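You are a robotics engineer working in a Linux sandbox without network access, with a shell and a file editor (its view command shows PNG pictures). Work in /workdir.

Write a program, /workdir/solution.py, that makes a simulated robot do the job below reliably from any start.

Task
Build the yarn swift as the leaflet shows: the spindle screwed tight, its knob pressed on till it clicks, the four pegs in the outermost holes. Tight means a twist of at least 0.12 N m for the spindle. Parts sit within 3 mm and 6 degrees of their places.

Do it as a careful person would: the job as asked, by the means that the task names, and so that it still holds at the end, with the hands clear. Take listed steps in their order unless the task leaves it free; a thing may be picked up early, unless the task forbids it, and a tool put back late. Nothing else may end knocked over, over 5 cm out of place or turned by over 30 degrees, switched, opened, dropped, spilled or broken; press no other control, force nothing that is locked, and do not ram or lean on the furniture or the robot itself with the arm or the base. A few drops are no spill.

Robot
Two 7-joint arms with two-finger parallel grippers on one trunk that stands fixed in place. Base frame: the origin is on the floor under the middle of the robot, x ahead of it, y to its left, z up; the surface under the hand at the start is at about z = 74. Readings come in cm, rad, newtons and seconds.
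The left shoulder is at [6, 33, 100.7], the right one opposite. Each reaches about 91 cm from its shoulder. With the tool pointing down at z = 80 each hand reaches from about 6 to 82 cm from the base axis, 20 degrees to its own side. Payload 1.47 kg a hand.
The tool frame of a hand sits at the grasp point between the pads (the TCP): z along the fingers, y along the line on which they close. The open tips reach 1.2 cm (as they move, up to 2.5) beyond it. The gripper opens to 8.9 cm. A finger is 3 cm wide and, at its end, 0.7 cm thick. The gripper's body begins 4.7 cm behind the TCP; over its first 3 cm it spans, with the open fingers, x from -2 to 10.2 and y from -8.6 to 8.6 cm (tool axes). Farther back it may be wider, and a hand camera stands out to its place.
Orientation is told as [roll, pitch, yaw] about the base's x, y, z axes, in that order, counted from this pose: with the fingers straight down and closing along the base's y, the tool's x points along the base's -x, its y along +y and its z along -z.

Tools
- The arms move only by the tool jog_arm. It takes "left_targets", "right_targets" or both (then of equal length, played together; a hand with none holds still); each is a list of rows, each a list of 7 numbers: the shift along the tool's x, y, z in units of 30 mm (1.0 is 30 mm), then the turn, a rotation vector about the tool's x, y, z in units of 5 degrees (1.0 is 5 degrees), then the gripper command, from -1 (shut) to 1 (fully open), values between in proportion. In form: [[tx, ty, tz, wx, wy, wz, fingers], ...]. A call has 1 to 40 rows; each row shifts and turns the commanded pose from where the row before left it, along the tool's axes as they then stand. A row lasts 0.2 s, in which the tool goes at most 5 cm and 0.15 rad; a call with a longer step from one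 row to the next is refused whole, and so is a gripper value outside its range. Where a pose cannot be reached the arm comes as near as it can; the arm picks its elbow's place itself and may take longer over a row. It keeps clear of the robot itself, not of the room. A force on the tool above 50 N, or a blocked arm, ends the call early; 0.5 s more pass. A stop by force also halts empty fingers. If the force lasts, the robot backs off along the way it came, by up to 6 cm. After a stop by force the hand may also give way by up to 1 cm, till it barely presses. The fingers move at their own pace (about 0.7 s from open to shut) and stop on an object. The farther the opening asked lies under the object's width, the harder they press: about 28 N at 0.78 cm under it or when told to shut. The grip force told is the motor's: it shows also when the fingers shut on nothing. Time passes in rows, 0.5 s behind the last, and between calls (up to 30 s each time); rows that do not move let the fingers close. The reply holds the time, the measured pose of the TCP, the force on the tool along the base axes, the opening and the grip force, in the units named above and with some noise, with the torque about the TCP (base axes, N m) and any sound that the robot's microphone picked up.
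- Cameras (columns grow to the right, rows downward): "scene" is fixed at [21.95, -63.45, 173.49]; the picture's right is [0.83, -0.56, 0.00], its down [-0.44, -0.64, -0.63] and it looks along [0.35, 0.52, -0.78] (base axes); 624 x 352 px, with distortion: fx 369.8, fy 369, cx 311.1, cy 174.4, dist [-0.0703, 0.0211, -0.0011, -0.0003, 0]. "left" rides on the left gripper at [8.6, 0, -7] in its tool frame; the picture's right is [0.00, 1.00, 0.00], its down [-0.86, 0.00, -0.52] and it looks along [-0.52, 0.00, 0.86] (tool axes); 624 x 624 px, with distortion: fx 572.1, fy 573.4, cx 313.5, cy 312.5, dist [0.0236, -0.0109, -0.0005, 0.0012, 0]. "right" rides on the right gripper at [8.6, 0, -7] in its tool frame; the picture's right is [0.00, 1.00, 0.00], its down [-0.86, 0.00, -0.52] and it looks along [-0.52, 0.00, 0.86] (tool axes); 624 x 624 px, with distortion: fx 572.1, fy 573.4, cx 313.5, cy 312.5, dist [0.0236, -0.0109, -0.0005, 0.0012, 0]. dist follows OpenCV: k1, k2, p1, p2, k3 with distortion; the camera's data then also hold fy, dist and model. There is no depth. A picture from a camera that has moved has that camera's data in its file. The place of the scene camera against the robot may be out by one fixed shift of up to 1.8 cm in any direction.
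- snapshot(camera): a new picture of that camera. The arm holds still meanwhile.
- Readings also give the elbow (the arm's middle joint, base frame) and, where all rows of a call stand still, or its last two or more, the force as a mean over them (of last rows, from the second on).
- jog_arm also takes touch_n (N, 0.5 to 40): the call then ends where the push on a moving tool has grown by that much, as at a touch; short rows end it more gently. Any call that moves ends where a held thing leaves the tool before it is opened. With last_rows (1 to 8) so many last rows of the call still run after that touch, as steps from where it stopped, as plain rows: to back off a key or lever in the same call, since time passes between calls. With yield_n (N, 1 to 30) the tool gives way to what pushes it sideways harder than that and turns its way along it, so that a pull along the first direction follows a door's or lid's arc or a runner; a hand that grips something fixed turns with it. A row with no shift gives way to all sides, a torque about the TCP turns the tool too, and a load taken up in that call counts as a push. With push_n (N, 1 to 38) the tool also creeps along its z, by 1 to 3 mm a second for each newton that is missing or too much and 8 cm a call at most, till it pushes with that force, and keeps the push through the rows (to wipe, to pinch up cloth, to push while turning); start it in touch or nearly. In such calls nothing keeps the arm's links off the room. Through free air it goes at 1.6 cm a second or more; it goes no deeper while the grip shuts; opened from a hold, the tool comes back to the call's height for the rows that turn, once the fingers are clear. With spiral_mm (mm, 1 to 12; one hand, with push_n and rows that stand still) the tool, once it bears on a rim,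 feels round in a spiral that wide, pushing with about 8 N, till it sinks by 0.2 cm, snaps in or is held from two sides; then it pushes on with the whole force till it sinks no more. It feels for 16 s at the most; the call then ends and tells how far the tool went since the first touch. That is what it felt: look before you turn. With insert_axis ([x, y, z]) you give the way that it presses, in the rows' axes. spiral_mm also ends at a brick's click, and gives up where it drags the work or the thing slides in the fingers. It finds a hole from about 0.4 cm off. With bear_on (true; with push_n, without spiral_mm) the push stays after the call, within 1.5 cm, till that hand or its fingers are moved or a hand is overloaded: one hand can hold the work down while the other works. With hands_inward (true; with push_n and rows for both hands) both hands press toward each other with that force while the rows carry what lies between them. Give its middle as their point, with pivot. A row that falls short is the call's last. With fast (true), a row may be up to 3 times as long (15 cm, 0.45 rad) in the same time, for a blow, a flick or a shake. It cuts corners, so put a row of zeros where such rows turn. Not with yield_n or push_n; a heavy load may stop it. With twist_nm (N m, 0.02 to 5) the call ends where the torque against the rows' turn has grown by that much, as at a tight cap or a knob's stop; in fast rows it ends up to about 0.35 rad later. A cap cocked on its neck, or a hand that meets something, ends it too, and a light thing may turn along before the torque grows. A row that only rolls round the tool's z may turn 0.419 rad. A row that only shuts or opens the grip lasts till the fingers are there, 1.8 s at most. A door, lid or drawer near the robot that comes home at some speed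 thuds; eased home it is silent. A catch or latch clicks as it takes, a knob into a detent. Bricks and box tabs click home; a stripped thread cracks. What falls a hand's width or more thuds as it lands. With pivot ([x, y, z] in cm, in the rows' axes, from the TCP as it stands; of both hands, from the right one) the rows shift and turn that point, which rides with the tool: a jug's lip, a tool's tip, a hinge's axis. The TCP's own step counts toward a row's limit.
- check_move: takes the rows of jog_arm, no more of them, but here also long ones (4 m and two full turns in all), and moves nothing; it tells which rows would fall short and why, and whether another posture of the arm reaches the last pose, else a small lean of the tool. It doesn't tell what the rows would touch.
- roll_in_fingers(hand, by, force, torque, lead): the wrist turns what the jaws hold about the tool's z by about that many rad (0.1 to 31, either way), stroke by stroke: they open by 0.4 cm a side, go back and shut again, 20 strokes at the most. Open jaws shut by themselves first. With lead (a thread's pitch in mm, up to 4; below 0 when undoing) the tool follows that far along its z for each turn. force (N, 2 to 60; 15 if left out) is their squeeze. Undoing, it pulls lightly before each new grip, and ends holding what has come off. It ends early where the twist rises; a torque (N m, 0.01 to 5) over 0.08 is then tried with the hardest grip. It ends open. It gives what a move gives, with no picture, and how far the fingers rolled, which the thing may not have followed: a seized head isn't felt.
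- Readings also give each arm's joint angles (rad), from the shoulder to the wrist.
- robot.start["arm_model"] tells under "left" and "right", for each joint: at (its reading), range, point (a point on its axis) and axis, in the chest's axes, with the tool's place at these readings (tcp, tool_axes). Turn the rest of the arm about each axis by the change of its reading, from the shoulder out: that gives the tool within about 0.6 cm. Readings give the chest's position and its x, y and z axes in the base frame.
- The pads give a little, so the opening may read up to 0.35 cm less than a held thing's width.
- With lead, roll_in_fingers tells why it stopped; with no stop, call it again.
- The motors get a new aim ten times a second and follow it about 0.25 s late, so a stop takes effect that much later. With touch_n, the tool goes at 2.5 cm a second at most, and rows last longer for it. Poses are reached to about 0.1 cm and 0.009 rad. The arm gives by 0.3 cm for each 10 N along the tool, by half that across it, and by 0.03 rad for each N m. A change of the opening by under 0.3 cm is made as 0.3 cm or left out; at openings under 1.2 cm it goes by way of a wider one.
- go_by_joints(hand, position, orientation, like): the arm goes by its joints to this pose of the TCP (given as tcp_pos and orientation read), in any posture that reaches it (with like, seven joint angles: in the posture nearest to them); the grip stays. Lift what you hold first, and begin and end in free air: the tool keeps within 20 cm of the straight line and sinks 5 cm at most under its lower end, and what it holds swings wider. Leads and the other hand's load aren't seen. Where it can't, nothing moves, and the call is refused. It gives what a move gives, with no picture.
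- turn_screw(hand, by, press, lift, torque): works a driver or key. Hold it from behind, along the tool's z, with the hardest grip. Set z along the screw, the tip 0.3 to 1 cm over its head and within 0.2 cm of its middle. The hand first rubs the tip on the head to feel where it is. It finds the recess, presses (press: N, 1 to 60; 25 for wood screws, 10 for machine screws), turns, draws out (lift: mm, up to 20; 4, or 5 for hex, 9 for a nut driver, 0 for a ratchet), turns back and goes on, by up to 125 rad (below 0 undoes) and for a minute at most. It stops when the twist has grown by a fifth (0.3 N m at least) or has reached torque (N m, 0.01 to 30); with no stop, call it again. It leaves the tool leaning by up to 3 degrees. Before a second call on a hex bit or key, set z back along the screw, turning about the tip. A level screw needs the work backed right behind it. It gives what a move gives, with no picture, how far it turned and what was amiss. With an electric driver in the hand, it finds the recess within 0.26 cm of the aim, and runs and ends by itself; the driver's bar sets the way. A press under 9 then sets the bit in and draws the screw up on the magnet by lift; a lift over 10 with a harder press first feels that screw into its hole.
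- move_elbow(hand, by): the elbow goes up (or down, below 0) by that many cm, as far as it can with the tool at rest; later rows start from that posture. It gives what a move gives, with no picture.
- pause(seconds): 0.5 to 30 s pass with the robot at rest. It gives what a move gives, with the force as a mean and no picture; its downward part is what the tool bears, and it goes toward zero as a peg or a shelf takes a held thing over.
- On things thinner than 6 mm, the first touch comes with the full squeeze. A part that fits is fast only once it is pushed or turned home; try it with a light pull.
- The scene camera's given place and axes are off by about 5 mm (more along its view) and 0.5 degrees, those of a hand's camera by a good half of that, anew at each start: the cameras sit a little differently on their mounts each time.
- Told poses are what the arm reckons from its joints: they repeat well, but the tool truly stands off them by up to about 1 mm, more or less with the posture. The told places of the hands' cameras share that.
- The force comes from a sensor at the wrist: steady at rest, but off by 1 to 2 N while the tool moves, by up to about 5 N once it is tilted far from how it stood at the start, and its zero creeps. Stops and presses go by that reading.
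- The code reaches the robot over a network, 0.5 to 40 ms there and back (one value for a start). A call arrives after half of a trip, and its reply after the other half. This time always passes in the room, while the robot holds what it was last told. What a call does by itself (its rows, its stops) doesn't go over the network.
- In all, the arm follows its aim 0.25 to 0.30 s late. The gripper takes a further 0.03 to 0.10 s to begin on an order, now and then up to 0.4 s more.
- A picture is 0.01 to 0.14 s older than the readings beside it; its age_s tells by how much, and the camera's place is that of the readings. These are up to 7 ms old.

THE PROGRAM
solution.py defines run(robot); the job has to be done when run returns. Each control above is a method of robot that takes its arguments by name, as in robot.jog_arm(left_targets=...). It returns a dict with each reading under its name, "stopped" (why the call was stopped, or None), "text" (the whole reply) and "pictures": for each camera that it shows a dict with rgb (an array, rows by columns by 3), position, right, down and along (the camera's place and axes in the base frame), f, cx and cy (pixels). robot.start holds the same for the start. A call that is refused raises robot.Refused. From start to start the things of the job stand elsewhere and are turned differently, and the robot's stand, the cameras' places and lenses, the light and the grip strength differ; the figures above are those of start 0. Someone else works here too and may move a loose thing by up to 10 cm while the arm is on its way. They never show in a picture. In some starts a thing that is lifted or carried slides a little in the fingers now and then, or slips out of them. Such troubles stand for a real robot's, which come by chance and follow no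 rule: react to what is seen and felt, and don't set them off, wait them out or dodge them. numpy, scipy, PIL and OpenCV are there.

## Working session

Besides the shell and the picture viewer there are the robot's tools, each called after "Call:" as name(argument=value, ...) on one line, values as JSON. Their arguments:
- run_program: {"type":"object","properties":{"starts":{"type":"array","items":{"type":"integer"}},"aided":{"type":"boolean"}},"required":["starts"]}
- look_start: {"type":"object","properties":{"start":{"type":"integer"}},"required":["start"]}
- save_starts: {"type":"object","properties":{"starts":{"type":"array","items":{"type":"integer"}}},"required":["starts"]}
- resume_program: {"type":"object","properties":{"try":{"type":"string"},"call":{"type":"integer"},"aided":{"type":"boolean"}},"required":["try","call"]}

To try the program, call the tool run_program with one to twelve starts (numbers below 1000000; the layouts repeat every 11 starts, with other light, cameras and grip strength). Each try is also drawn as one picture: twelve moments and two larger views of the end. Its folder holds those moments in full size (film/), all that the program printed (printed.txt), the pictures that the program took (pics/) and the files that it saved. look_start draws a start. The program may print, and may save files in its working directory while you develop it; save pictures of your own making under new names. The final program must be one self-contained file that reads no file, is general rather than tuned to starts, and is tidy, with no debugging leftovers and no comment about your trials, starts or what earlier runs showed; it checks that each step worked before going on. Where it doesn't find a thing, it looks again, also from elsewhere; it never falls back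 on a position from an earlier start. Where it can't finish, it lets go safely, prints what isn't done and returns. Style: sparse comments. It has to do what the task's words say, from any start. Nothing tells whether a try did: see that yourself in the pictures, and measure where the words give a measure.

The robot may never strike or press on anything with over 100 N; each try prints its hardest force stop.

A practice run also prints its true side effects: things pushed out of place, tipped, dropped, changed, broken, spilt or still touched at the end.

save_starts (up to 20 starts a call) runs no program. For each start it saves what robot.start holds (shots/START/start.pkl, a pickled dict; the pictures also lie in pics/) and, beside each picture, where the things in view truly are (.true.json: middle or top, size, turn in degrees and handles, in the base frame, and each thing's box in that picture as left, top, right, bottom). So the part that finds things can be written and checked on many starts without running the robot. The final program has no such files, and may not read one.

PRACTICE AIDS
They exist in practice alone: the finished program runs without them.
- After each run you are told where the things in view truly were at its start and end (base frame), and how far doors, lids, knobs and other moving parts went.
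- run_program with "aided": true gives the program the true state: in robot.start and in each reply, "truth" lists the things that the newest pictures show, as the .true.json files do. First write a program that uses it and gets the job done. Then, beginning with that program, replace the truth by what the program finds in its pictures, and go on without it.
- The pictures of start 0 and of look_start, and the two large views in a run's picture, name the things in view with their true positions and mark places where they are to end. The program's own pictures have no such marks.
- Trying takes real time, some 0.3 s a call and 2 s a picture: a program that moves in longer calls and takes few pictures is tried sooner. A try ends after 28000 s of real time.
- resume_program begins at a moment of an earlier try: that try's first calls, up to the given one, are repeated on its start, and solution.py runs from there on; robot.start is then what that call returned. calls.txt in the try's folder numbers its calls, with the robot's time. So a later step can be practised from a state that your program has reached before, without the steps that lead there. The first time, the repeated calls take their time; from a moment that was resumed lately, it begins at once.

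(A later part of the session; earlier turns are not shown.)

```bash
cd /workdir && ls -la . src dev data runs && cat src/a_head.py src/b_shapes.py
```

```text
.:
total 56
drwxr-xr-x 10 agent agent 4096 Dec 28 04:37 .
drwxr-xr-x 22 root  root  4096 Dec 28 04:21 ..
drwxr-xr-x  2 agent agent 4096 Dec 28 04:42 data
drwxr-xr-x  2 agent agent 4096 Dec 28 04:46 dev
drwxr-xr-x  2 agent agent 4096 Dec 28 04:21 pics
drwxr-xr-x 10 agent agent 4096 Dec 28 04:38 runs
drwxr-xr-x 22 agent agent 4096 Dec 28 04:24 shots
-rw-r--r--  1 agent agent 5009 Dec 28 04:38 solution.py
drwxr-xr-x  2 agent agent 4096 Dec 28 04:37 src
drwxr-xr-x  3 agent agent 4096 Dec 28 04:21 start0
-rw-r--r--  1 agent agent  518 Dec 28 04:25 tab.py
drwxr-xr-x  2 agent agent 4096 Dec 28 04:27 v

data:
total 282532
drwxr-xr-x  2 agent agent     4096 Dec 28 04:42 .
drwxr-xr-x 10 agent agent     4096 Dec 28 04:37 ..
-rw-r--r--  1 agent agent 77289000 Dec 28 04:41 c1.pkl
-rw-r--r--  1 agent agent 77283268 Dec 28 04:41 c10.pkl
-rw-r--r--  1 agent agent 77289000 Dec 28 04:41 c12.pkl
-rw-r--r--  1 agent agent 57384093 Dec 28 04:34 g1.pkl
-rw-r--r--  1 agent agent      457 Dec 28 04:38 g1cal.pkl
-rw-r--r--  1 agent agent    36425 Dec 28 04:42 perview.pkl

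dev:
total 72
drwxr-xr-x  2 agent agent 4096 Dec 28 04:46 .
drwxr-xr-x 10 agent agent 4096 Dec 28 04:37 ..
-rw-r--r--  1 agent agent 1692 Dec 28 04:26 base0.py
-rw-r--r--  1 agent agent 4191 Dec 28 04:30 base1.py
-rw-r--r--  1 agent agent 1216 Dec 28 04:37 m1.py
-rw-r--r--  1 agent agent 1650 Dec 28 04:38 m2.py
-rw-r--r--  1 agent agent 1470 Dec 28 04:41 m3.py
-rw-r--r--  1 agent agent 1217 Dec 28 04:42 m4.py
-rw-r--r--  1 agent agent 1725 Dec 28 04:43 m5.py
-rw-r--r--  1 agent agent 2510 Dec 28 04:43 m6.py
-rw-r--r--  1 agent agent 1531 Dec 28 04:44 m7.py
-rw-r--r--  1 agent agent 2651 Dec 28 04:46 m8.py
-rw-r--r--  1 agent agent  992 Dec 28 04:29 mont.py
-rw-r--r--  1 agent agent  494 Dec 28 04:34 showlog.py
-rw-r--r--  1 agent agent 5380 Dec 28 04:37 vis0.py
-rw-r--r--  1 agent agent  666 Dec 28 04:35 zoom.py

runs:
total 40
drwxr-xr-x 10 agent agent 4096 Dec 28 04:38 .
drwxr-xr-x 10 agent agent 4096 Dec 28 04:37 ..
drwxr-xr-x  3 agent agent 4096 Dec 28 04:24 002_start1
drwxr-xr-x  4 agent agent 4096 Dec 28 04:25 003_start0
drwxr-xr-x  4 agent agent 4096 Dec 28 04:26 004_start0
drwxr-xr-x  4 agent agent 4096 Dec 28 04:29 005_start1
drwxr-xr-x  4 agent agent 4096 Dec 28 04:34 006_start1
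drwxr-xr-x  4 agent agent 4096 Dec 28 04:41 007_start1
drwxr-xr-x  4 agent agent 4096 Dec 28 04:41 007_start10
drwxr-xr-x  4 agent agent 4096 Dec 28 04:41 007_start12

src:
total 24
drwxr-xr-x  2 agent agent 4096 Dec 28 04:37 .
drwxr-xr-x 10 agent agent 4096 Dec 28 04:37 ..
-rw-r--r--  1 agent agent 2224 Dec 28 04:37 a_head.py
-rw-r--r--  1 agent agent 9482 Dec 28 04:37 b_shapes.py
"""Builds the yarn swift of the leaflet with two arms and their hand cameras. Lengths are in cm."""
import itertools

import cv2
import numpy as np
from scipy.spatial.transform import Rotation

DEG = np.pi / 180
X, Y, Z = np.eye(3)
TOOL_DOWN = np.diag([-1.0, 1.0, -1.0])


# ---------------------------------------------------------------- geometry

def unit(v):
    return v / np.maximum(np.linalg.norm(v, axis=-1, keepdims=True), 1e-12)


def norm(v):
    return np.linalg.norm(v, axis=-1)


def turn(vector):
    return Rotation.from_rotvec(vector).as_matrix()


def turn_of(matrix):
    return Rotation.from_matrix(matrix).as_rotvec()


def angle(a, b):
    return np.arccos(np.clip(np.sum(unit(a) * unit(b), axis=-1), -1, 1))


def swing(a, b):
    """The shortest turn that takes direction a to b."""
    axis = np.cross(a, b)
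    if norm(axis) < 1e-9:
        axis = np.cross(a, X if abs(a[0]) < 0.9 else Y)
    return turn(unit(axis) * angle(a, b))


def wrap(a, period=2 * np.pi):
    return (a + period / 2) % period - period / 2


def heading(yaw):
    return np.array([np.cos(yaw), np.sin(yaw), 0.0])


class Pose:
    def __init__(self, p=(0, 0, 0), R=None):
        self.p = np.array(p, float)
        self.R = np.eye(3) if R is None else np.array(R, float)

    def __matmul__(self, other):
        return Pose(self(other.p), self.R @ other.R)

    def __call__(self, points):
        return np.asarray(points) @ self.R.T + self.p

    def local(self, points):
        return (np.asarray(points) - self.p) @ self.R

    def inv(self):
        return Pose(-self.R.T @ self.p, self.R.T)

    def moved(self, shift):
        return Pose(self.p + shift, self.R)

    def turned(self, R, about):
        return Pose(about + R @ (self.p - about), R @ self.R)

    def toward(self, other, share):
        return Pose(self.p + share * (other.p - self.p), turn(share * turn_of(other.R @ self.R.T)) @ self.R)

    def gap(self, other):
        return norm(self.p - other.p), norm(turn_of(self.R @ other.R.T))

    @property
    def axis(self):
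        return self.R[:, 2]

    @property
    def yaw(self):
        return np.arctan2(self.R[1, 0], self.R[0, 0])


def level(p, yaw=0.0):
    return Pose(p, turn(Z * yaw))


# ---------------------------------------------------------------- shapes

class Solid:
    """A shape made from a flat outline (counter-clockwise), with its edges, skin and distance field."""
    CELL = 0.025

    def __init__(self, outline, paints):
        self.outline = np.array(outline, float)
        count = len(self.outline)
        self.paints = [paints] * count if isinstance(paints, str) else paints
        self.runs = np.roll(self.outline, -1, 0) - self.outline
        self.normals = unit(self.runs[:, ::-1] * [1, -1])
        before = np.roll(self.normals, 1, 0)
        self.convex = before[:, 0] * self.normals[:, 1] - before[:, 1] * self.normals[:, 0] > 1e-6
        self._edges, self._skin = [], []

    def add_edges(self, points, tangent, one, other, paint):
        rows = np.broadcast_arrays(points, tangent, one, other)
        self._edges.append([r.reshape(-1, 3) for r in rows] + [np.full(rows[0].size // 3, PAINTS.index(paint))])

    def add_skin(self, points, normal, paint):
        rows = np.broadcast_arrays(points, normal)
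        self._skin.append([r.reshape(-1, 3) for r in rows] + [np.full(rows[0].size // 3, PAINTS.index(paint))])

    def along(self, i, spacing):
        count = int(np.ceil(norm(self.runs[i]) / spacing))
        return self.outline[i] + self.runs[i] * ((np.arange(count) + 0.5) / count)[:, None]

    def finish(self, outlines):
        self.points, self.tangents, self.one, self.other, self.paint = map(np.concatenate, zip(*self._edges))
        self.skin, self.skin_normals, self.skin_paint = map(np.concatenate, zip(*self._skin))
        self.sharp = np.sum(self.one * self.other, 1) < 0.5
        self.low, self.high = self.points.min(0), self.points.max(0)
        self.middle, self.radius = (self.low + self.high) / 2, norm(self.high - self.low) / 2
        corners = np.concatenate(outlines)
        self.origin = corners.min(0) - 1.5
        mask = np.zeros(np.ceil((corners.max(0) + 1.5 - self.origin) / self.CELL).astype(int)[::-1], np.uint8)
        for outline in outlines:
            cv2.fillPoly(mask, [np.round((outline - self.origin) / self.CELL * 16).astype(np.int32)], 1, shift=4)
        outside, inside = (cv2.distanceTransform(m, cv2.DIST_L2, 5) for m in (1 - mask, mask))
        self.field = (outside - inside + mask) * self.CELL

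    def flat_distance(self, a, b):
        cell = (np.stack([a, b], -1) - self.origin) / self.CELL
        near = np.clip(np.round(cell), 0, np.array(self.field.shape[::-1]) - 1).astype(int)
        beyond = np.maximum(norm(cell - near) - 1, 0) * self.CELL
        return self.field[near[..., 1], near[..., 0]] + beyond

    def contour(self, eye, creases=True):
        """Which edge samples may show from the eye, and which of those lie on the silhouette."""
        sight = eye - self.points
        one, other = np.sum(sight * self.one, 1) > 0, np.sum(sight * self.other, 1) > 0
        index = np.flatnonzero((one != other) | (one & self.sharp & creases))
        return index, (one != other)[index]

    def hides(self, points, eye, margin):
        """Whether the solid, grown by margin, lies between the points and the eye."""
        ray = unit(eye - points) + 1e-9
        a, b = (self.low - 0.2 - points) / ray, (self.high + 0.2 - points) / ray
        enter = np.maximum(np.minimum(a, b).max(1), 0.1 + 3 * max(margin, 0))
        leave = np.minimum(np.maximum(a, b).min(1), norm(eye - points))
        hidden = np.zeros(len(points), bool)
        i = np.flatnonzero(leave > enter)
        if len(i):
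            steps = enter[i, None] + (leave - enter)[i, None] * np.linspace(0, 1, 20)
            hidden[i] = (self.distance(points[i, None] + ray[i, None] * steps[..., None]) < margin).any(1)
        return hidden


class Lathe(Solid):
    """An outline of (radius, height) spun about z."""
    round = True

    def __init__(self, outline, paints, facets=48):
        super().__init__(outline, paints)
        phi = np.arange(facets) * 2 * np.pi / facets

        def spin(flat, at):
            flat = np.atleast_2d(flat)[:, None]
            return np.stack(np.broadcast_arrays(flat[..., 0] * np.cos(at), flat[..., 0] * np.sin(at), flat[..., 1]), -1)

        half = np.pi / facets
        for i, (corner, run, normal) in enumerate(zip(self.outline, self.runs, self.normals)):
            if corner[0] > 0 and self.convex[i]:
                at = phi if corner[0] > 0.75 else phi[::2]
                self.add_edges(spin(corner, at), spin([1, 0], at + np.pi / 2), spin(self.normals[i - 1], at),
                               spin(normal, at), self.paints[i])
            if corner[0] + run[0] / 2 > 0:
                self.add_skin(spin(self.along(i, 0.35), phi[::3]), spin(normal, phi[::3]), self.paints[i])
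                if abs(run[1]) > 0:
                    self.add_edges(spin(self.along(i, 0.15), phi), spin(unit(run), phi), spin(normal, phi - half),
                                   spin(normal, phi + half), self.paints[i])
        self.finish([self.outline, self.outline * [-1, 1]])

    def distance(self, points):
        return self.flat_distance(np.hypot(points[..., 0], points[..., 1]), points[..., 2])


class Prism(Solid):
    """An outline in (x, z) drawn out along y, with bores (x, radius, bottom, top) along z."""
    round = False

    def __init__(self, outline, width, paint, bores=(), spacing=0.3):
        super().__init__(outline, paint)
        self.half, self.bores = width / 2, bores

        def lift(flat, y=0.0):
            flat = np.atleast_2d(flat)[:, None]
            return np.stack(np.broadcast_arrays(flat[..., 0], np.atleast_1d(y), flat[..., 1]), -1)

        count = int(np.ceil(width / spacing))
        across = (np.arange(count) + 0.5) * width / count - self.half
        for i, (corner, run, normal) in enumerate(zip(self.outline, self.runs, self.normals)):
            if self.convex[i]:
                self.add_edges(lift(corner, across), Y, lift(self.normals[i - 1]), lift(normal), paint)
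            self.add_skin(lift(self.along(i, 2 * spacing), across[::2]), lift(normal), paint)
            for side in (-1, 1):
                self.add_edges(lift(self.along(i, spacing), side * self.half), lift(unit(run)), lift(normal),
                               side * Y, paint)
                self.add_skin(lift(self.along(i, 2 * spacing) - 0.1 * normal, side * self.half), side * Y, paint)
        out = np.array([heading(a) for a in np.arange(24) * np.pi / 12])
        for x, radius, bottom, top in bores:
            for z, normal in ((bottom, -Z), (top, Z)):
                self.add_edges([x, 0, z] + radius * out, np.cross(Z, out), -out, normal, paint)
        self.finish([self.outline])

    def distance(self, points):
        flat, side = self.flat_distance(points[..., 0], points[..., 2]), np.abs(points[..., 1]) - self.half
        distance = np.hypot(np.maximum(flat, 0), np.maximum(side, 0)) + np.minimum(np.maximum(flat, side), 0)
        for x, radius, _, _ in self.bores:
            distance = np.maximum(distance, radius - np.hypot(points[..., 0] - x, points[..., 1]))
        return distance


def block(length, width, height, paint, bores=(), spacing=0.3):
    outline = [(-length / 2, 0), (length / 2, 0), (length / 2, height), (-length / 2, height)]
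    return Prism(outline, width, paint, bores, spacing)


def lap_bar(length, width, height, paint, notch_up, bore, holes=()):
    a, n, h = length / 2, width / 2 + 0.03, height
    outline = [(-a, 0), (a, 0), (a, h), (n + 0.1, h), (n, h - 0.1), (n, h / 2), (-n, h / 2), (-n, h - 0.1),
               (-n - 0.1, h), (-a, h)]
    if not notch_up:
        outline = [(-x, h - z) for x, z in outline]
    bores = [(0, bore, 0, h / 2) if notch_up else (0, bore, h / 2, h)] + [(x, 0.54, 0, h) for x in holes]
    return Prism(outline, width, paint, bores)


def ring(outer, inner, height, paint):
    return Lathe([(inner, 0), (outer, 0), (outer, height), (inner, height)], paint)


def dome(radius, centre, start, count):
    return [(radius * np.sin(a), centre + radius * np.cos(a)) for a in np.linspace(start, 0, count)]


PAINTS = ["wood", "dark", "blue", "white", "yellow", "green", "pink", "red", "mat", "steel", "black"]
PEG_HOLE, CRANK_HOLE = 15.5, 6.0
ARM_HOLES = [side * (PEG_HOLE - 3 * i) for side in (-1, 1) for i in range(3)]
SHAPES = {
    "foot": lap_bar(23, 3.6, 2.4, "dark", True, 0.4),
    "cross foot": lap_bar(23, 3.6, 2.4, "wood", False, 0.45),
    "blue arm": lap_bar(34, 3, 1.8, "blue", True, 0.73, ARM_HOLES),
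    "white arm": lap_bar(34, 3, 1.8, "white", False, 0.73, ARM_HOLES + [CRANK_HOLE]),
    "washer": ring(2.0, 0.73, 0.8, "white"),
    "hub disc": ring(1.7, 0.73, 0.8, "yellow"),
    "spindle": Lathe([(0, 0), (0.3, 0), (0.3, 2.0), (1.42, 2.0), (1.5, 2.08), (1.5, 3.22), (1.42, 3.3), (0.69, 3.3),
                      (0.69, 6.55), (0.58, 6.7), (0.45, 6.7), (0.45, 7.55), (0.35, 7.7), (0, 7.7)],
                     ["steel"] * 2 + ["wood"] * 12),
    "knob": Lathe([(0, 1.2), (0.48, 1.2), (0.48, 0)] + dome(1.4, 0.9, 2.27, 10), "green"),
    "peg": Lathe([(0, 0), (0.38, 0), (0.5, 0.15), (0.5, 1.5), (1.2, 1.5), (1.2, 1.9), (0.65, 2.45)]
                 + dome(1.0, 8.6, 2.43, 9), ["wood"] * 7 + ["pink"] * 9),
    "crank pin": Lathe([(0, 0), (0.38, 0), (0.5, 0.15), (0.5, 1.5), (0.9, 1.5), (0.9, 2.1), (0.4, 2.1), (0.4, 6.05),
                        (0.3, 6.2), (0, 6.2)], "wood"),
    "crank grip": Lathe([(0.46, 0), (0.8, 0), (1.05, 0.8), (1.05, 2.8), (0.8, 3.6), (0.46, 3.6)], "red"),
}
```

```bash
cd /workdir && cat dev/vis0.py dev/base1.py && cat solution.py && cat tab.py dev/mont.py
```

```text
def sample(image, uv):
    flat = np.asarray(uv, np.float32).reshape(-1, 2)
    pad = -len(flat) % 1024
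    grid = np.concatenate([flat, np.zeros((pad, 2), np.float32)]).reshape(-1, 1024, 2)
    out = cv2.remap(image, grid, None, cv2.INTER_LINEAR, borderMode=cv2.BORDER_REPLICATE)
    return out.reshape(-1, *image.shape[2:])[:len(flat)].reshape(*uv.shape[:-1], *image.shape[2:])

class Camera:
    def __init__(self): self.mount=Pose()

class View:
    def __init__(self, picture, camera, tool, width):
        self.rgb=picture['rgb']; self.camera=camera; self.tool=tool; self.width=width
        self.image=cv2.GaussianBlur(self.rgb.astype(np.float32),(0,0),0.8)
        self.told=Pose(picture['position'],turn(turn_of(np.array([picture[k] for k in('right','down','along')]).T)))
        self.focal=np.array([picture['f'],picture['fy']]); self.centre=np.array([picture['cx'],picture['cy']]); self.dist=picture['dist']
    @property
    def pose(self): return self.told@self.camera.mount
    def pixels(self, points):
        c=self.pose.local(points); depth=np.maximum(c[...,2],1e-3)
        x,y=np.clip(c[...,0]/depth,-1,1),np.clip(c[...,1]/depth,-1,1)
        k1,k2,p1,p2,k3=self.dist; r=x*x+y*y; k=1+r*(k1+r*(k2+r*k3))
        return np.stack([x*k+2*p1*x*y+p2*(r+2*x*x),y*k+p1*(r+2*y*y)+2*p2*x*y],-1)*self.focal+self.centre
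    def within(self,uv,m=4): return ((uv>m)&(uv<np.array(self.rgb.shape[1::-1])-1-m)).all(-1)
    def ray(self,uv):
        K=np.array([[self.focal[0],0,self.centre[0]],[0,self.focal[1],self.centre[1]],[0,0,1]])
        n=cv2.undistortPoints(np.array(uv,float).reshape(-1,1,2),K,np.array(self.dist)).reshape(-1,2)
        return np.c_[n,np.ones(len(n))]@self.pose.R.T
    def onz(self,uv,z):
        d=self.ray(uv); p=self.pose.p; return p+d*((z-p[2])/d[:,2])[:,None]

class Thing:
    def __init__(self,kind,pose,shape=None): self.kind=kind; self.shape=shape or SHAPES[kind]; self.pose=pose
    def at(self,view): return self.pose

def edges(thing,view,others=()):
    s=thing.shape; pose=thing.at(view); eye=view.pose.p; e=pose.local(eye)
    i,sil=s.contour(e)
    P=pose(s.points[i]); uv=view.pixels(P); ok=view.within(uv)
    ok&=~((uv[:,1]>380)&(np.abs(uv[:,0]-312)>180))
    i,sil,P,uv=i[ok],sil[ok],P[ok],uv[ok]
    ok=~s.hides(s.points[i],e,-0.03)
    for o in others:
        if o is not thing:
            q=o.at(view); ok&=~o.shape.hides(q.local(P),q.local(eye),0.05)
    i,sil,P,uv=i[ok],sil[ok],P[ok],uv[ok]
    t=unit(view.pixels(P+0.02*s.tangents[i]@pose.R.T)-uv); n=t[:,::-1]*[1,-1]
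    out=view.pixels(P+0.02*(s.one[i]+s.other[i])@pose.R.T)-uv
    n*=np.where(np.sum(n*out,1)<0,-1,1)[:,None]
    return i,sil,P,uv,n

def match(view,uv,n,reach):
    steps=np.arange(-reach-2,reach+3); t=n[:,::-1]*[1,-1]
    line=uv[:,None]+n[:,None]*steps[:,None]
    prof=sum(sample(view.image,line+k*t[:,None]) for k in(-1.5,0,1.5))/3
    g=norm(prof[:,2:]-prof[:,:-2])/2
    a,b,c=g[:,:-2],g[:,1:-1],g[:,2:]; off=steps[2:-2]
    score=np.where((b>=a)&(b>c),b,0)*np.exp(-0.5*(off/reach)**2)
    k=score.argmax(1); r=np.arange(len(k)); a,b,c=a[r,k],b[r,k],c[r,k]
    return off[k]+np.clip(0.5*(a-c)/np.minimum(a-2*b+c,-1e-6),-.5,.5),np.where(score[r,k]>0,b,0)

def fit(things,views,cameras=(),reaches=(12,8,5,3,3),others=(),sig=None):
    n=6*(len(things)+len(cameras)); start=[t.pose for t in things]+[c.mount for c in cameras]
    sig=np.concatenate([sig if sig is not None else np.tile([2,2,2,.3,.3,.3],len(things))]+[[.3]*3+[.005]*3]*len(cameras))
    for reach in reaches:
        M=[]
        for k,t in enumerate(things):
            for v in views:
                i,sil,P,uv,nn=edges(t,v,list(things)+list(others))
                if len(i)<3: continue
                d,s=match(v,uv,nn,reach)
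                M.append((k,t,v,i,uv+nn*d[:,None],nn,np.clip((s-2)/8,0,1)*np.where(sil,1,.3)))
        for it in range(3):
            now=[t.pose for t in things]+[c.mount for c in cameras]
            x=np.concatenate([np.r_[a.p-b.p,turn_of(a.R@b.R.T)] for a,b in zip(now,start)])
            A=np.diag(1/sig**2); b=-x/sig**2; res=[]
            for k,t,v,i,goal,nn,w in M:
                pose=t.at(v); P=pose(t.shape.points[i]); r=np.sum(nn*(goal-v.pixels(P)),1)
                c=v.pose.local(P); g=np.c_[nn,-np.sum(nn*c[:,:2],1)/c[:,2]]*v.focal[0]/c[:,2:]
                J=np.zeros((len(r),n)); gw=g@v.pose.R.T
                J[:,6*k:6*k+6]=np.c_[gw,np.cross(P-pose.p,gw)]
                if v.camera in cameras:
                    j=6*(len(things)+cameras.index(v.camera)); J[:,j:j+6]=-np.c_[g,np.cross(c,g)]
                ww=w/(1+(r/(reach/4))**2)**2/4
                A+=J.T@(J*ww[:,None]); b+=J.T@(ww*r); res.append((t,v,i,r,w,c[:,2]))
            d=np.linalg.solve(A,b).reshape(-1,6)
            for t,e in zip(things,d): t.pose=Pose(t.pose.p+e[:3],turn(e[3:])@t.pose.R)
            for c,e in zip(cameras,d[len(things):]): c.mount=c.mount@Pose(e[:3],turn(e[3:]))
    return res

def draw(view,things,s=1,box=None):
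    im=np.ascontiguousarray(view.rgb[...,::-1]); x0=y0=0
    if box is not None: x0,y0,w,h=box; im=im[y0:y0+h,x0:x0+w]
    im=cv2.resize(im,None,fx=s,fy=s,interpolation=cv2.INTER_CUBIC)
    for t in things:
        i,sil,P,uv,n=edges(t,view,things)
        for u,k in zip(uv,sil): cv2.circle(im,tuple(np.round(((u-[x0,y0]+.5)*s-.5)*16).astype(int)),16,(0,255,0) if k else (0,0,255),-1,cv2.LINE_AA,4)
    return im
import numpy as np, cv2, time, pickle
from scipy.spatial.transform import Rotation as Rot
D=np.pi/180
R0=np.diag([-1.,1,-1])
def RPY(r,p,y): return Rot.from_euler('xyz',[r,p,y]).as_matrix()@R0
def rv(v): return Rot.from_rotvec(v).as_matrix()
def lg(R): return Rot.from_matrix(R).as_rotvec()
class Kin:
    def __init__(s,m,origin):
        s.at=np.array(m['at']); s.lo,s.hi=np.array(m['range']).T
        s.pt=np.array(m['point'])+origin; a=np.array(m['axis']); s.ax=a/np.linalg.norm(a,axis=1)[:,None]
        s.p=np.array(m['tcp'])+origin; s.R=rv(lg(np.array(m['tool_axes']).T))
        s.K=np.array([np.cross(np.eye(3),a) for a in s.ax])
    def fk(s,q):
        d=q-s.at; n=len(q); R=np.tile(np.eye(3),(n,1,1)); t=np.zeros((n,3)); P=[];A=[]
        for i in range(7):
            P.append(R@s.pt[i]+t); A.append(R@s.ax[i])
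            E=np.eye(3)+np.sin(d[:,i])[:,None,None]*s.K[i]+(1-np.cos(d[:,i]))[:,None,None]*(s.K[i]@s.K[i])
            R=R@E; t=P[-1]-R@s.pt[i]
        return R@s.p+t,R@s.R,np.stack(P,1),np.stack(A,1)
    def ik(s,p,R,q,it=60):
        q=np.array(q,float)
        for _ in range(it):
            a,B,P,A=s.fk(q)
            e=np.hstack([(p-a)/30,lg(R@B.transpose(0,2,1))])
            J=np.concatenate([np.cross(A,a[:,None]-P)/30,A],2)
            dq=(J@np.linalg.solve(J.transpose(0,2,1)@J+0.003*np.eye(6),e[...,None]))[...,0]
            q=np.clip(q+dq/np.maximum(1,np.abs(dq).max(1)/0.4)[:,None],s.lo+0.05,s.hi-0.05)
        return q,np.linalg.norm(e,axis=1)
class H:
    def __init__(s,robot,h):
        s.r=robot; s.h=h; s.last=robot.start; s.g=1.; s.sync()
        s.kin=Kin(robot.start['arm_model'][h],np.array(robot.start['chest position'])) if 'arm_model' in robot.start else None
        s.log=[]
    def pose(s): return np.array(s.last[s.h+'_tcp_pos'],float), RPY(*s.last[s.h+'_orientation'])
    def sync(s): s.p,s.R=s.pose()
    @property
    def q(s): return np.array(s.last[s.h+'_joint angles'])
    def rows(s,p,R,g,step,rot):
        w=lg(s.R.T@R)
        n=int(max(1,np.ceil(np.linalg.norm(p-s.p)/step),np.ceil(np.linalg.norm(w)/rot)))
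        return [[float(x) for x in (*((s.R@rv(w*i/n)).T@(p-s.p)/n/3),*(w/n/(5*D)),g)] for i in range(n)]
    def go(s,p,R=None,g=None,step=4.0,rot=0.12,still=0,v=True,**k):
        p=np.array(p,float)
        if R is None: R=s.R
        if g is not None: s.g=g
        rows=s.rows(p,R,s.g,step,rot)+[[0,0,0,0,0,0,s.g]]*still
        for i in range(0,len(rows),40):
            s.last=s.r.jog_arm(**{s.h+'_targets':rows[i:i+40]},**k)
            if s.last['stopped']: break
        q,Q=s.pose()
        if s.last['stopped'] or np.linalg.norm(q-p)>0.6: s.sync()
        else: s.p,s.R=p,R
        if v: print('go',s.h,np.round(p,2),'err',np.round(q-p,2),'rot',np.round(lg(Q@R.T)/D,2),'F',s.last[s.h+'_contact_force'],'w',s.last[s.h+'_width'],(s.last['stopped'] or '')[:60])
        return s.last
    def reach(s,p,R):
        p=np.array(p,float)
        seeds=np.tile(s.q,(3,1)); seeds[1,6]=0; seeds[2,6]=-seeds[0,6]
        q,e=s.kin.ik(p,R,seeds)
        if e.min()>0.003: print('no ik',s.h,np.round(p,1),e.min()); return False
        t=s.r.check_move(**{s.h+'_targets':s.rows(p,R,s.g,4,0.12)[:40]})['text']
        if 'every row' in t: s.go(p,R); return True
        try: s.last=s.r.go_by_joints(hand=s.h,position=[float(x) for x in p],orientation=[float(x) for x in Rot.from_matrix(R@R0).as_euler('xyz')],like=[float(x) for x in q[np.argmin(e)]])
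        except s.r.Refused as x: print('refused',x); return False
        s.p,s.R=p,R
        q,Q=s.pose(); print('joints',s.h,np.round(p,2),'err',np.round(q-p,2),'rot',np.round(lg(Q@R.T)/D,2),s.last['stopped'])
        return True
    def snap(s,tag=''):
        r=s.r.snapshot(camera=s.h); pic=r['pictures'][s.h]
        s.log.append(dict(pic=pic,tag=tag,hand=s.h,pose=s.pose(),q=s.q,w=s.last[s.h+'_width'],truth=r.get('truth')))
        return pic
CAMP=np.array([8.6,0,-7.]); CAMA=np.array([-0.5175,0,0.8558])
def look(target,dist,R): return np.array(target)-R@(CAMP+CAMA*dist)
def find(robot,name): return [np.array(t['centre']) for t in (robot.start['truth']['things'] if isinstance(robot.start['truth'],dict) else robot.start['truth']) if t['name']==name]
import numpy as np, cv2, time, pickle
from scipy.spatial.transform import Rotation as Rot
D=np.pi/180
R0=np.diag([-1.,1,-1])
def RPY(r,p,y): return Rot.from_euler('xyz',[r,p,y]).as_matrix()@R0
def rv(v): return Rot.from_rotvec(v).as_matrix()
def lg(R): return Rot.from_matrix(R).as_rotvec()
class Kin:
    def __init__(s,m,origin):
        s.at=np.array(m['at']); s.lo,s.hi=np.array(m['range']).T
        s.pt=np.array(m['point'])+origin; a=np.array(m['axis']); s.ax=a/np.linalg.norm(a,axis=1)[:,None]
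        s.p=np.array(m['tcp'])+origin; s.R=rv(lg(np.array(m['tool_axes']).T))
        s.K=np.array([np.cross(np.eye(3),a) for a in s.ax])
    def fk(s,q):
        d=q-s.at; n=len(q); R=np.tile(np.eye(3),(n,1,1)); t=np.zeros((n,3)); P=[];A=[]
        for i in range(7):
            P.append(R@s.pt[i]+t); A.append(R@s.ax[i])
            E=np.eye(3)+np.sin(d[:,i])[:,None,None]*s.K[i]+(1-np.cos(d[:,i]))[:,None,None]*(s.K[i]@s.K[i])
            R=R@E; t=P[-1]-R@s.pt[i]
        return R@s.p+t,R@s.R,np.stack(P,1),np.stack(A,1)
    def ik(s,p,R,q,it=60):
        q=np.array(q,float)
        for _ in range(it):
            a,B,P,A=s.fk(q)
            e=np.hstack([(p-a)/30,lg(R@B.transpose(0,2,1))])
            J=np.concatenate([np.cross(A,a[:,None]-P)/30,A],2)
            dq=(J@np.linalg.solve(J.transpose(0,2,1)@J+0.003*np.eye(6),e[...,None]))[...,0]
            q=np.clip(q+dq/np.maximum(1,np.abs(dq).max(1)/0.4)[:,None],s.lo+0.05,s.hi-0.05)
        return q,np.linalg.norm(e,axis=1)
class H:
    def __init__(s,robot,h):
        s.r=robot; s.h=h; s.last=robot.start; s.g=1.; s.sync()
        s.kin=Kin(robot.start['arm_model'][h],np.array(robot.start['chest position'])) if 'arm_model' in robot.start else None
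        s.log=[]
    def pose(s): return np.array(s.last[s.h+'_tcp_pos'],float), RPY(*s.last[s.h+'_orientation'])
    def sync(s): s.p,s.R=s.pose()
    @property
    def q(s): return np.array(s.last[s.h+'_joint angles'])
    def rows(s,p,R,g,step,rot):
        w=lg(s.R.T@R)
        n=int(max(1,np.ceil(np.linalg.norm(p-s.p)/step),np.ceil(np.linalg.norm(w)/rot)))
        return [[float(x) for x in (*((s.R@rv(w*i/n)).T@(p-s.p)/n/3),*(w/n/(5*D)),g)] for i in range(n)]
    def go(s,p,R=None,g=None,step=4.0,rot=0.12,still=0,v=True,**k):
        p=np.array(p,float)
        if R is None: R=s.R
        if g is not None: s.g=g
        rows=s.rows(p,R,s.g,step,rot)+[[0,0,0,0,0,0,s.g]]*still
        for i in range(0,len(rows),40):
            s.last=s.r.jog_arm(**{s.h+'_targets':rows[i:i+40]},**k)
            if s.last['stopped']: break
        q,Q=s.pose()
        if s.last['stopped'] or np.linalg.norm(q-p)>0.6: s.sync()
        else: s.p,s.R=p,R
        if v: print('go',s.h,np.round(p,2),'err',np.round(q-p,2),'rot',np.round(lg(Q@R.T)/D,2),'F',s.last[s.h+'_contact_force'],'w',s.last[s.h+'_width'],(s.last['stopped'] or '')[:60])
        return s.last
    def reach(s,p,R):
        p=np.array(p,float)
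        seeds=np.tile(s.q,(3,1)); seeds[1,6]=0; seeds[2,6]=-seeds[0,6]
        q,e=s.kin.ik(p,R,seeds)
        if e.min()>0.003: print('no ik',s.h,np.round(p,1),e.min()); return False
        t=s.r.check_move(**{s.h+'_targets':s.rows(p,R,s.g,4,0.12)[:40]})['text']
        if 'every row' in t: s.go(p,R); return True
        try: s.last=s.r.go_by_joints(hand=s.h,position=[float(x) for x in p],orientation=[float(x) for x in Rot.from_matrix(R@R0).as_euler('xyz')],like=[float(x) for x in q[np.argmin(e)]])
        except s.r.Refused as x: print('refused',x); return False
        s.p,s.R=p,R
        q,Q=s.pose(); print('joints',s.h,np.round(p,2),'err',np.round(q-p,2),'rot',np.round(lg(Q@R.T)/D,2),s.last['stopped'])
        return True
    def snap(s,tag=''):
        r=s.r.snapshot(camera=s.h); pic=r['pictures'][s.h]
        s.log.append(dict(pic=pic,tag=tag,hand=s.h,pose=s.pose(),q=s.q,w=s.last[s.h+'_width'],truth=r.get('truth')))
        return pic
CAMP=np.array([8.6,0,-7.]); CAMA=np.array([-0.5175,0,0.8558])
def look(target,dist,R): return np.array(target)-R@(CAMP+CAMA*dist)
def find(robot,name): return [np.array(t['centre']) for t in (robot.start['truth']['things'] if isinstance(robot.start['truth'],dict) else robot.start['truth']) if t['name']==name]
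def run(robot):
    L,Rr=H(robot,'left'),H(robot,'right')
    def views(h,name,c,specs):
        for yaw,pitch,dist in specs:
            R=RPY(0,pitch*D,yaw*D); p=look(c,dist,R)
            if h.reach(p,R):
                h.snap(name+' a'); h.last=robot.pause(seconds=1.5); h.snap(name+' b')
    for h,s,c,name in ((Rr,-1,[52.5,-25.5,76],'white'),(L,1,[52.5,19.5,76],'blue')):
        h.reach([45,s*35,100],RPY(0,0,s*30*D))
        views(h,name,c,[(s*a,p,d) for a,p,d in [(30,0,28),(30,20,24),(90,0,28),(90,25,24),(135,10,28),(180,0,28),(180,20,24),(180,31,22),(225,10,28),(270,0,28),(270,20,40),(180,10,45),(90,0,45)]])
        h.reach([40,s*35,105],RPY(0,0,s*90*D))
        for g in (1,0.5,0,-0.5,-0.75,-1,1):
            h.go(h.p,g=g,still=6); h.snap('fingers')
    pickle.dump(L.log+Rr.log,open('log.pkl','wb'))
import json,sys
for s in range(int(sys.argv[1]),int(sys.argv[2])):
    th={}
    for c in ['scene','left','right']:
        for t in json.load(open(f'shots/{s}/pics/000_{c}.true.json'))['things']:
            th[(t['name'],tuple(t['centre']))]=t
    print('--- start',s)
    for k in sorted(th):
        t=th[k]
        print('  %-18s'%t['name'],t['centre'],t['size'],'yaw',t['yaw'],'tilt',t['tilt'],t['foot_top_z'],{a:b for a,b in t.items() if a not in('name','centre','size','yaw','tilt','foot_top_z','box')} or '')
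import cv2,numpy as np,sys,glob
def mont(files,out,cols=3,size=None,flip=False,crop=None,label=True):
    ims=[]
    for f in files:
        im=cv2.imread(f) if isinstance(f,str) else f
        if crop: im=im[crop[1]:crop[3],crop[0]:crop[2]]
        if flip: im=im[::-1,::-1]
        if size: im=cv2.resize(im,(size,int(size*im.shape[0]/im.shape[1])),interpolation=cv2.INTER_AREA if size<im.shape[1] else cv2.INTER_CUBIC)
        im=np.ascontiguousarray(im)
        if label and isinstance(f,str): cv2.putText(im,f.split('/')[-1][:-4],(4,14),0,0.5,(0,255,255),1)
        ims.append(im)
    H=max(i.shape[0] for i in ims); W=max(i.shape[1] for i in ims)
    ims=[cv2.copyMakeBorder(i,0,H-i.shape[0],0,W-i.shape[1],cv2.BORDER_CONSTANT) for i in ims]
    while len(ims)%cols: ims.append(np.zeros_like(ims[0]))
    cv2.imwrite(out,np.vstack([np.hstack(ims[i:i+cols]) for i in range(0,len(ims),cols)]))
if __name__=='__main__':
    mont(sys.argv[4:],sys.argv[1],int(sys.argv[2]),int(sys.argv[3]))
```

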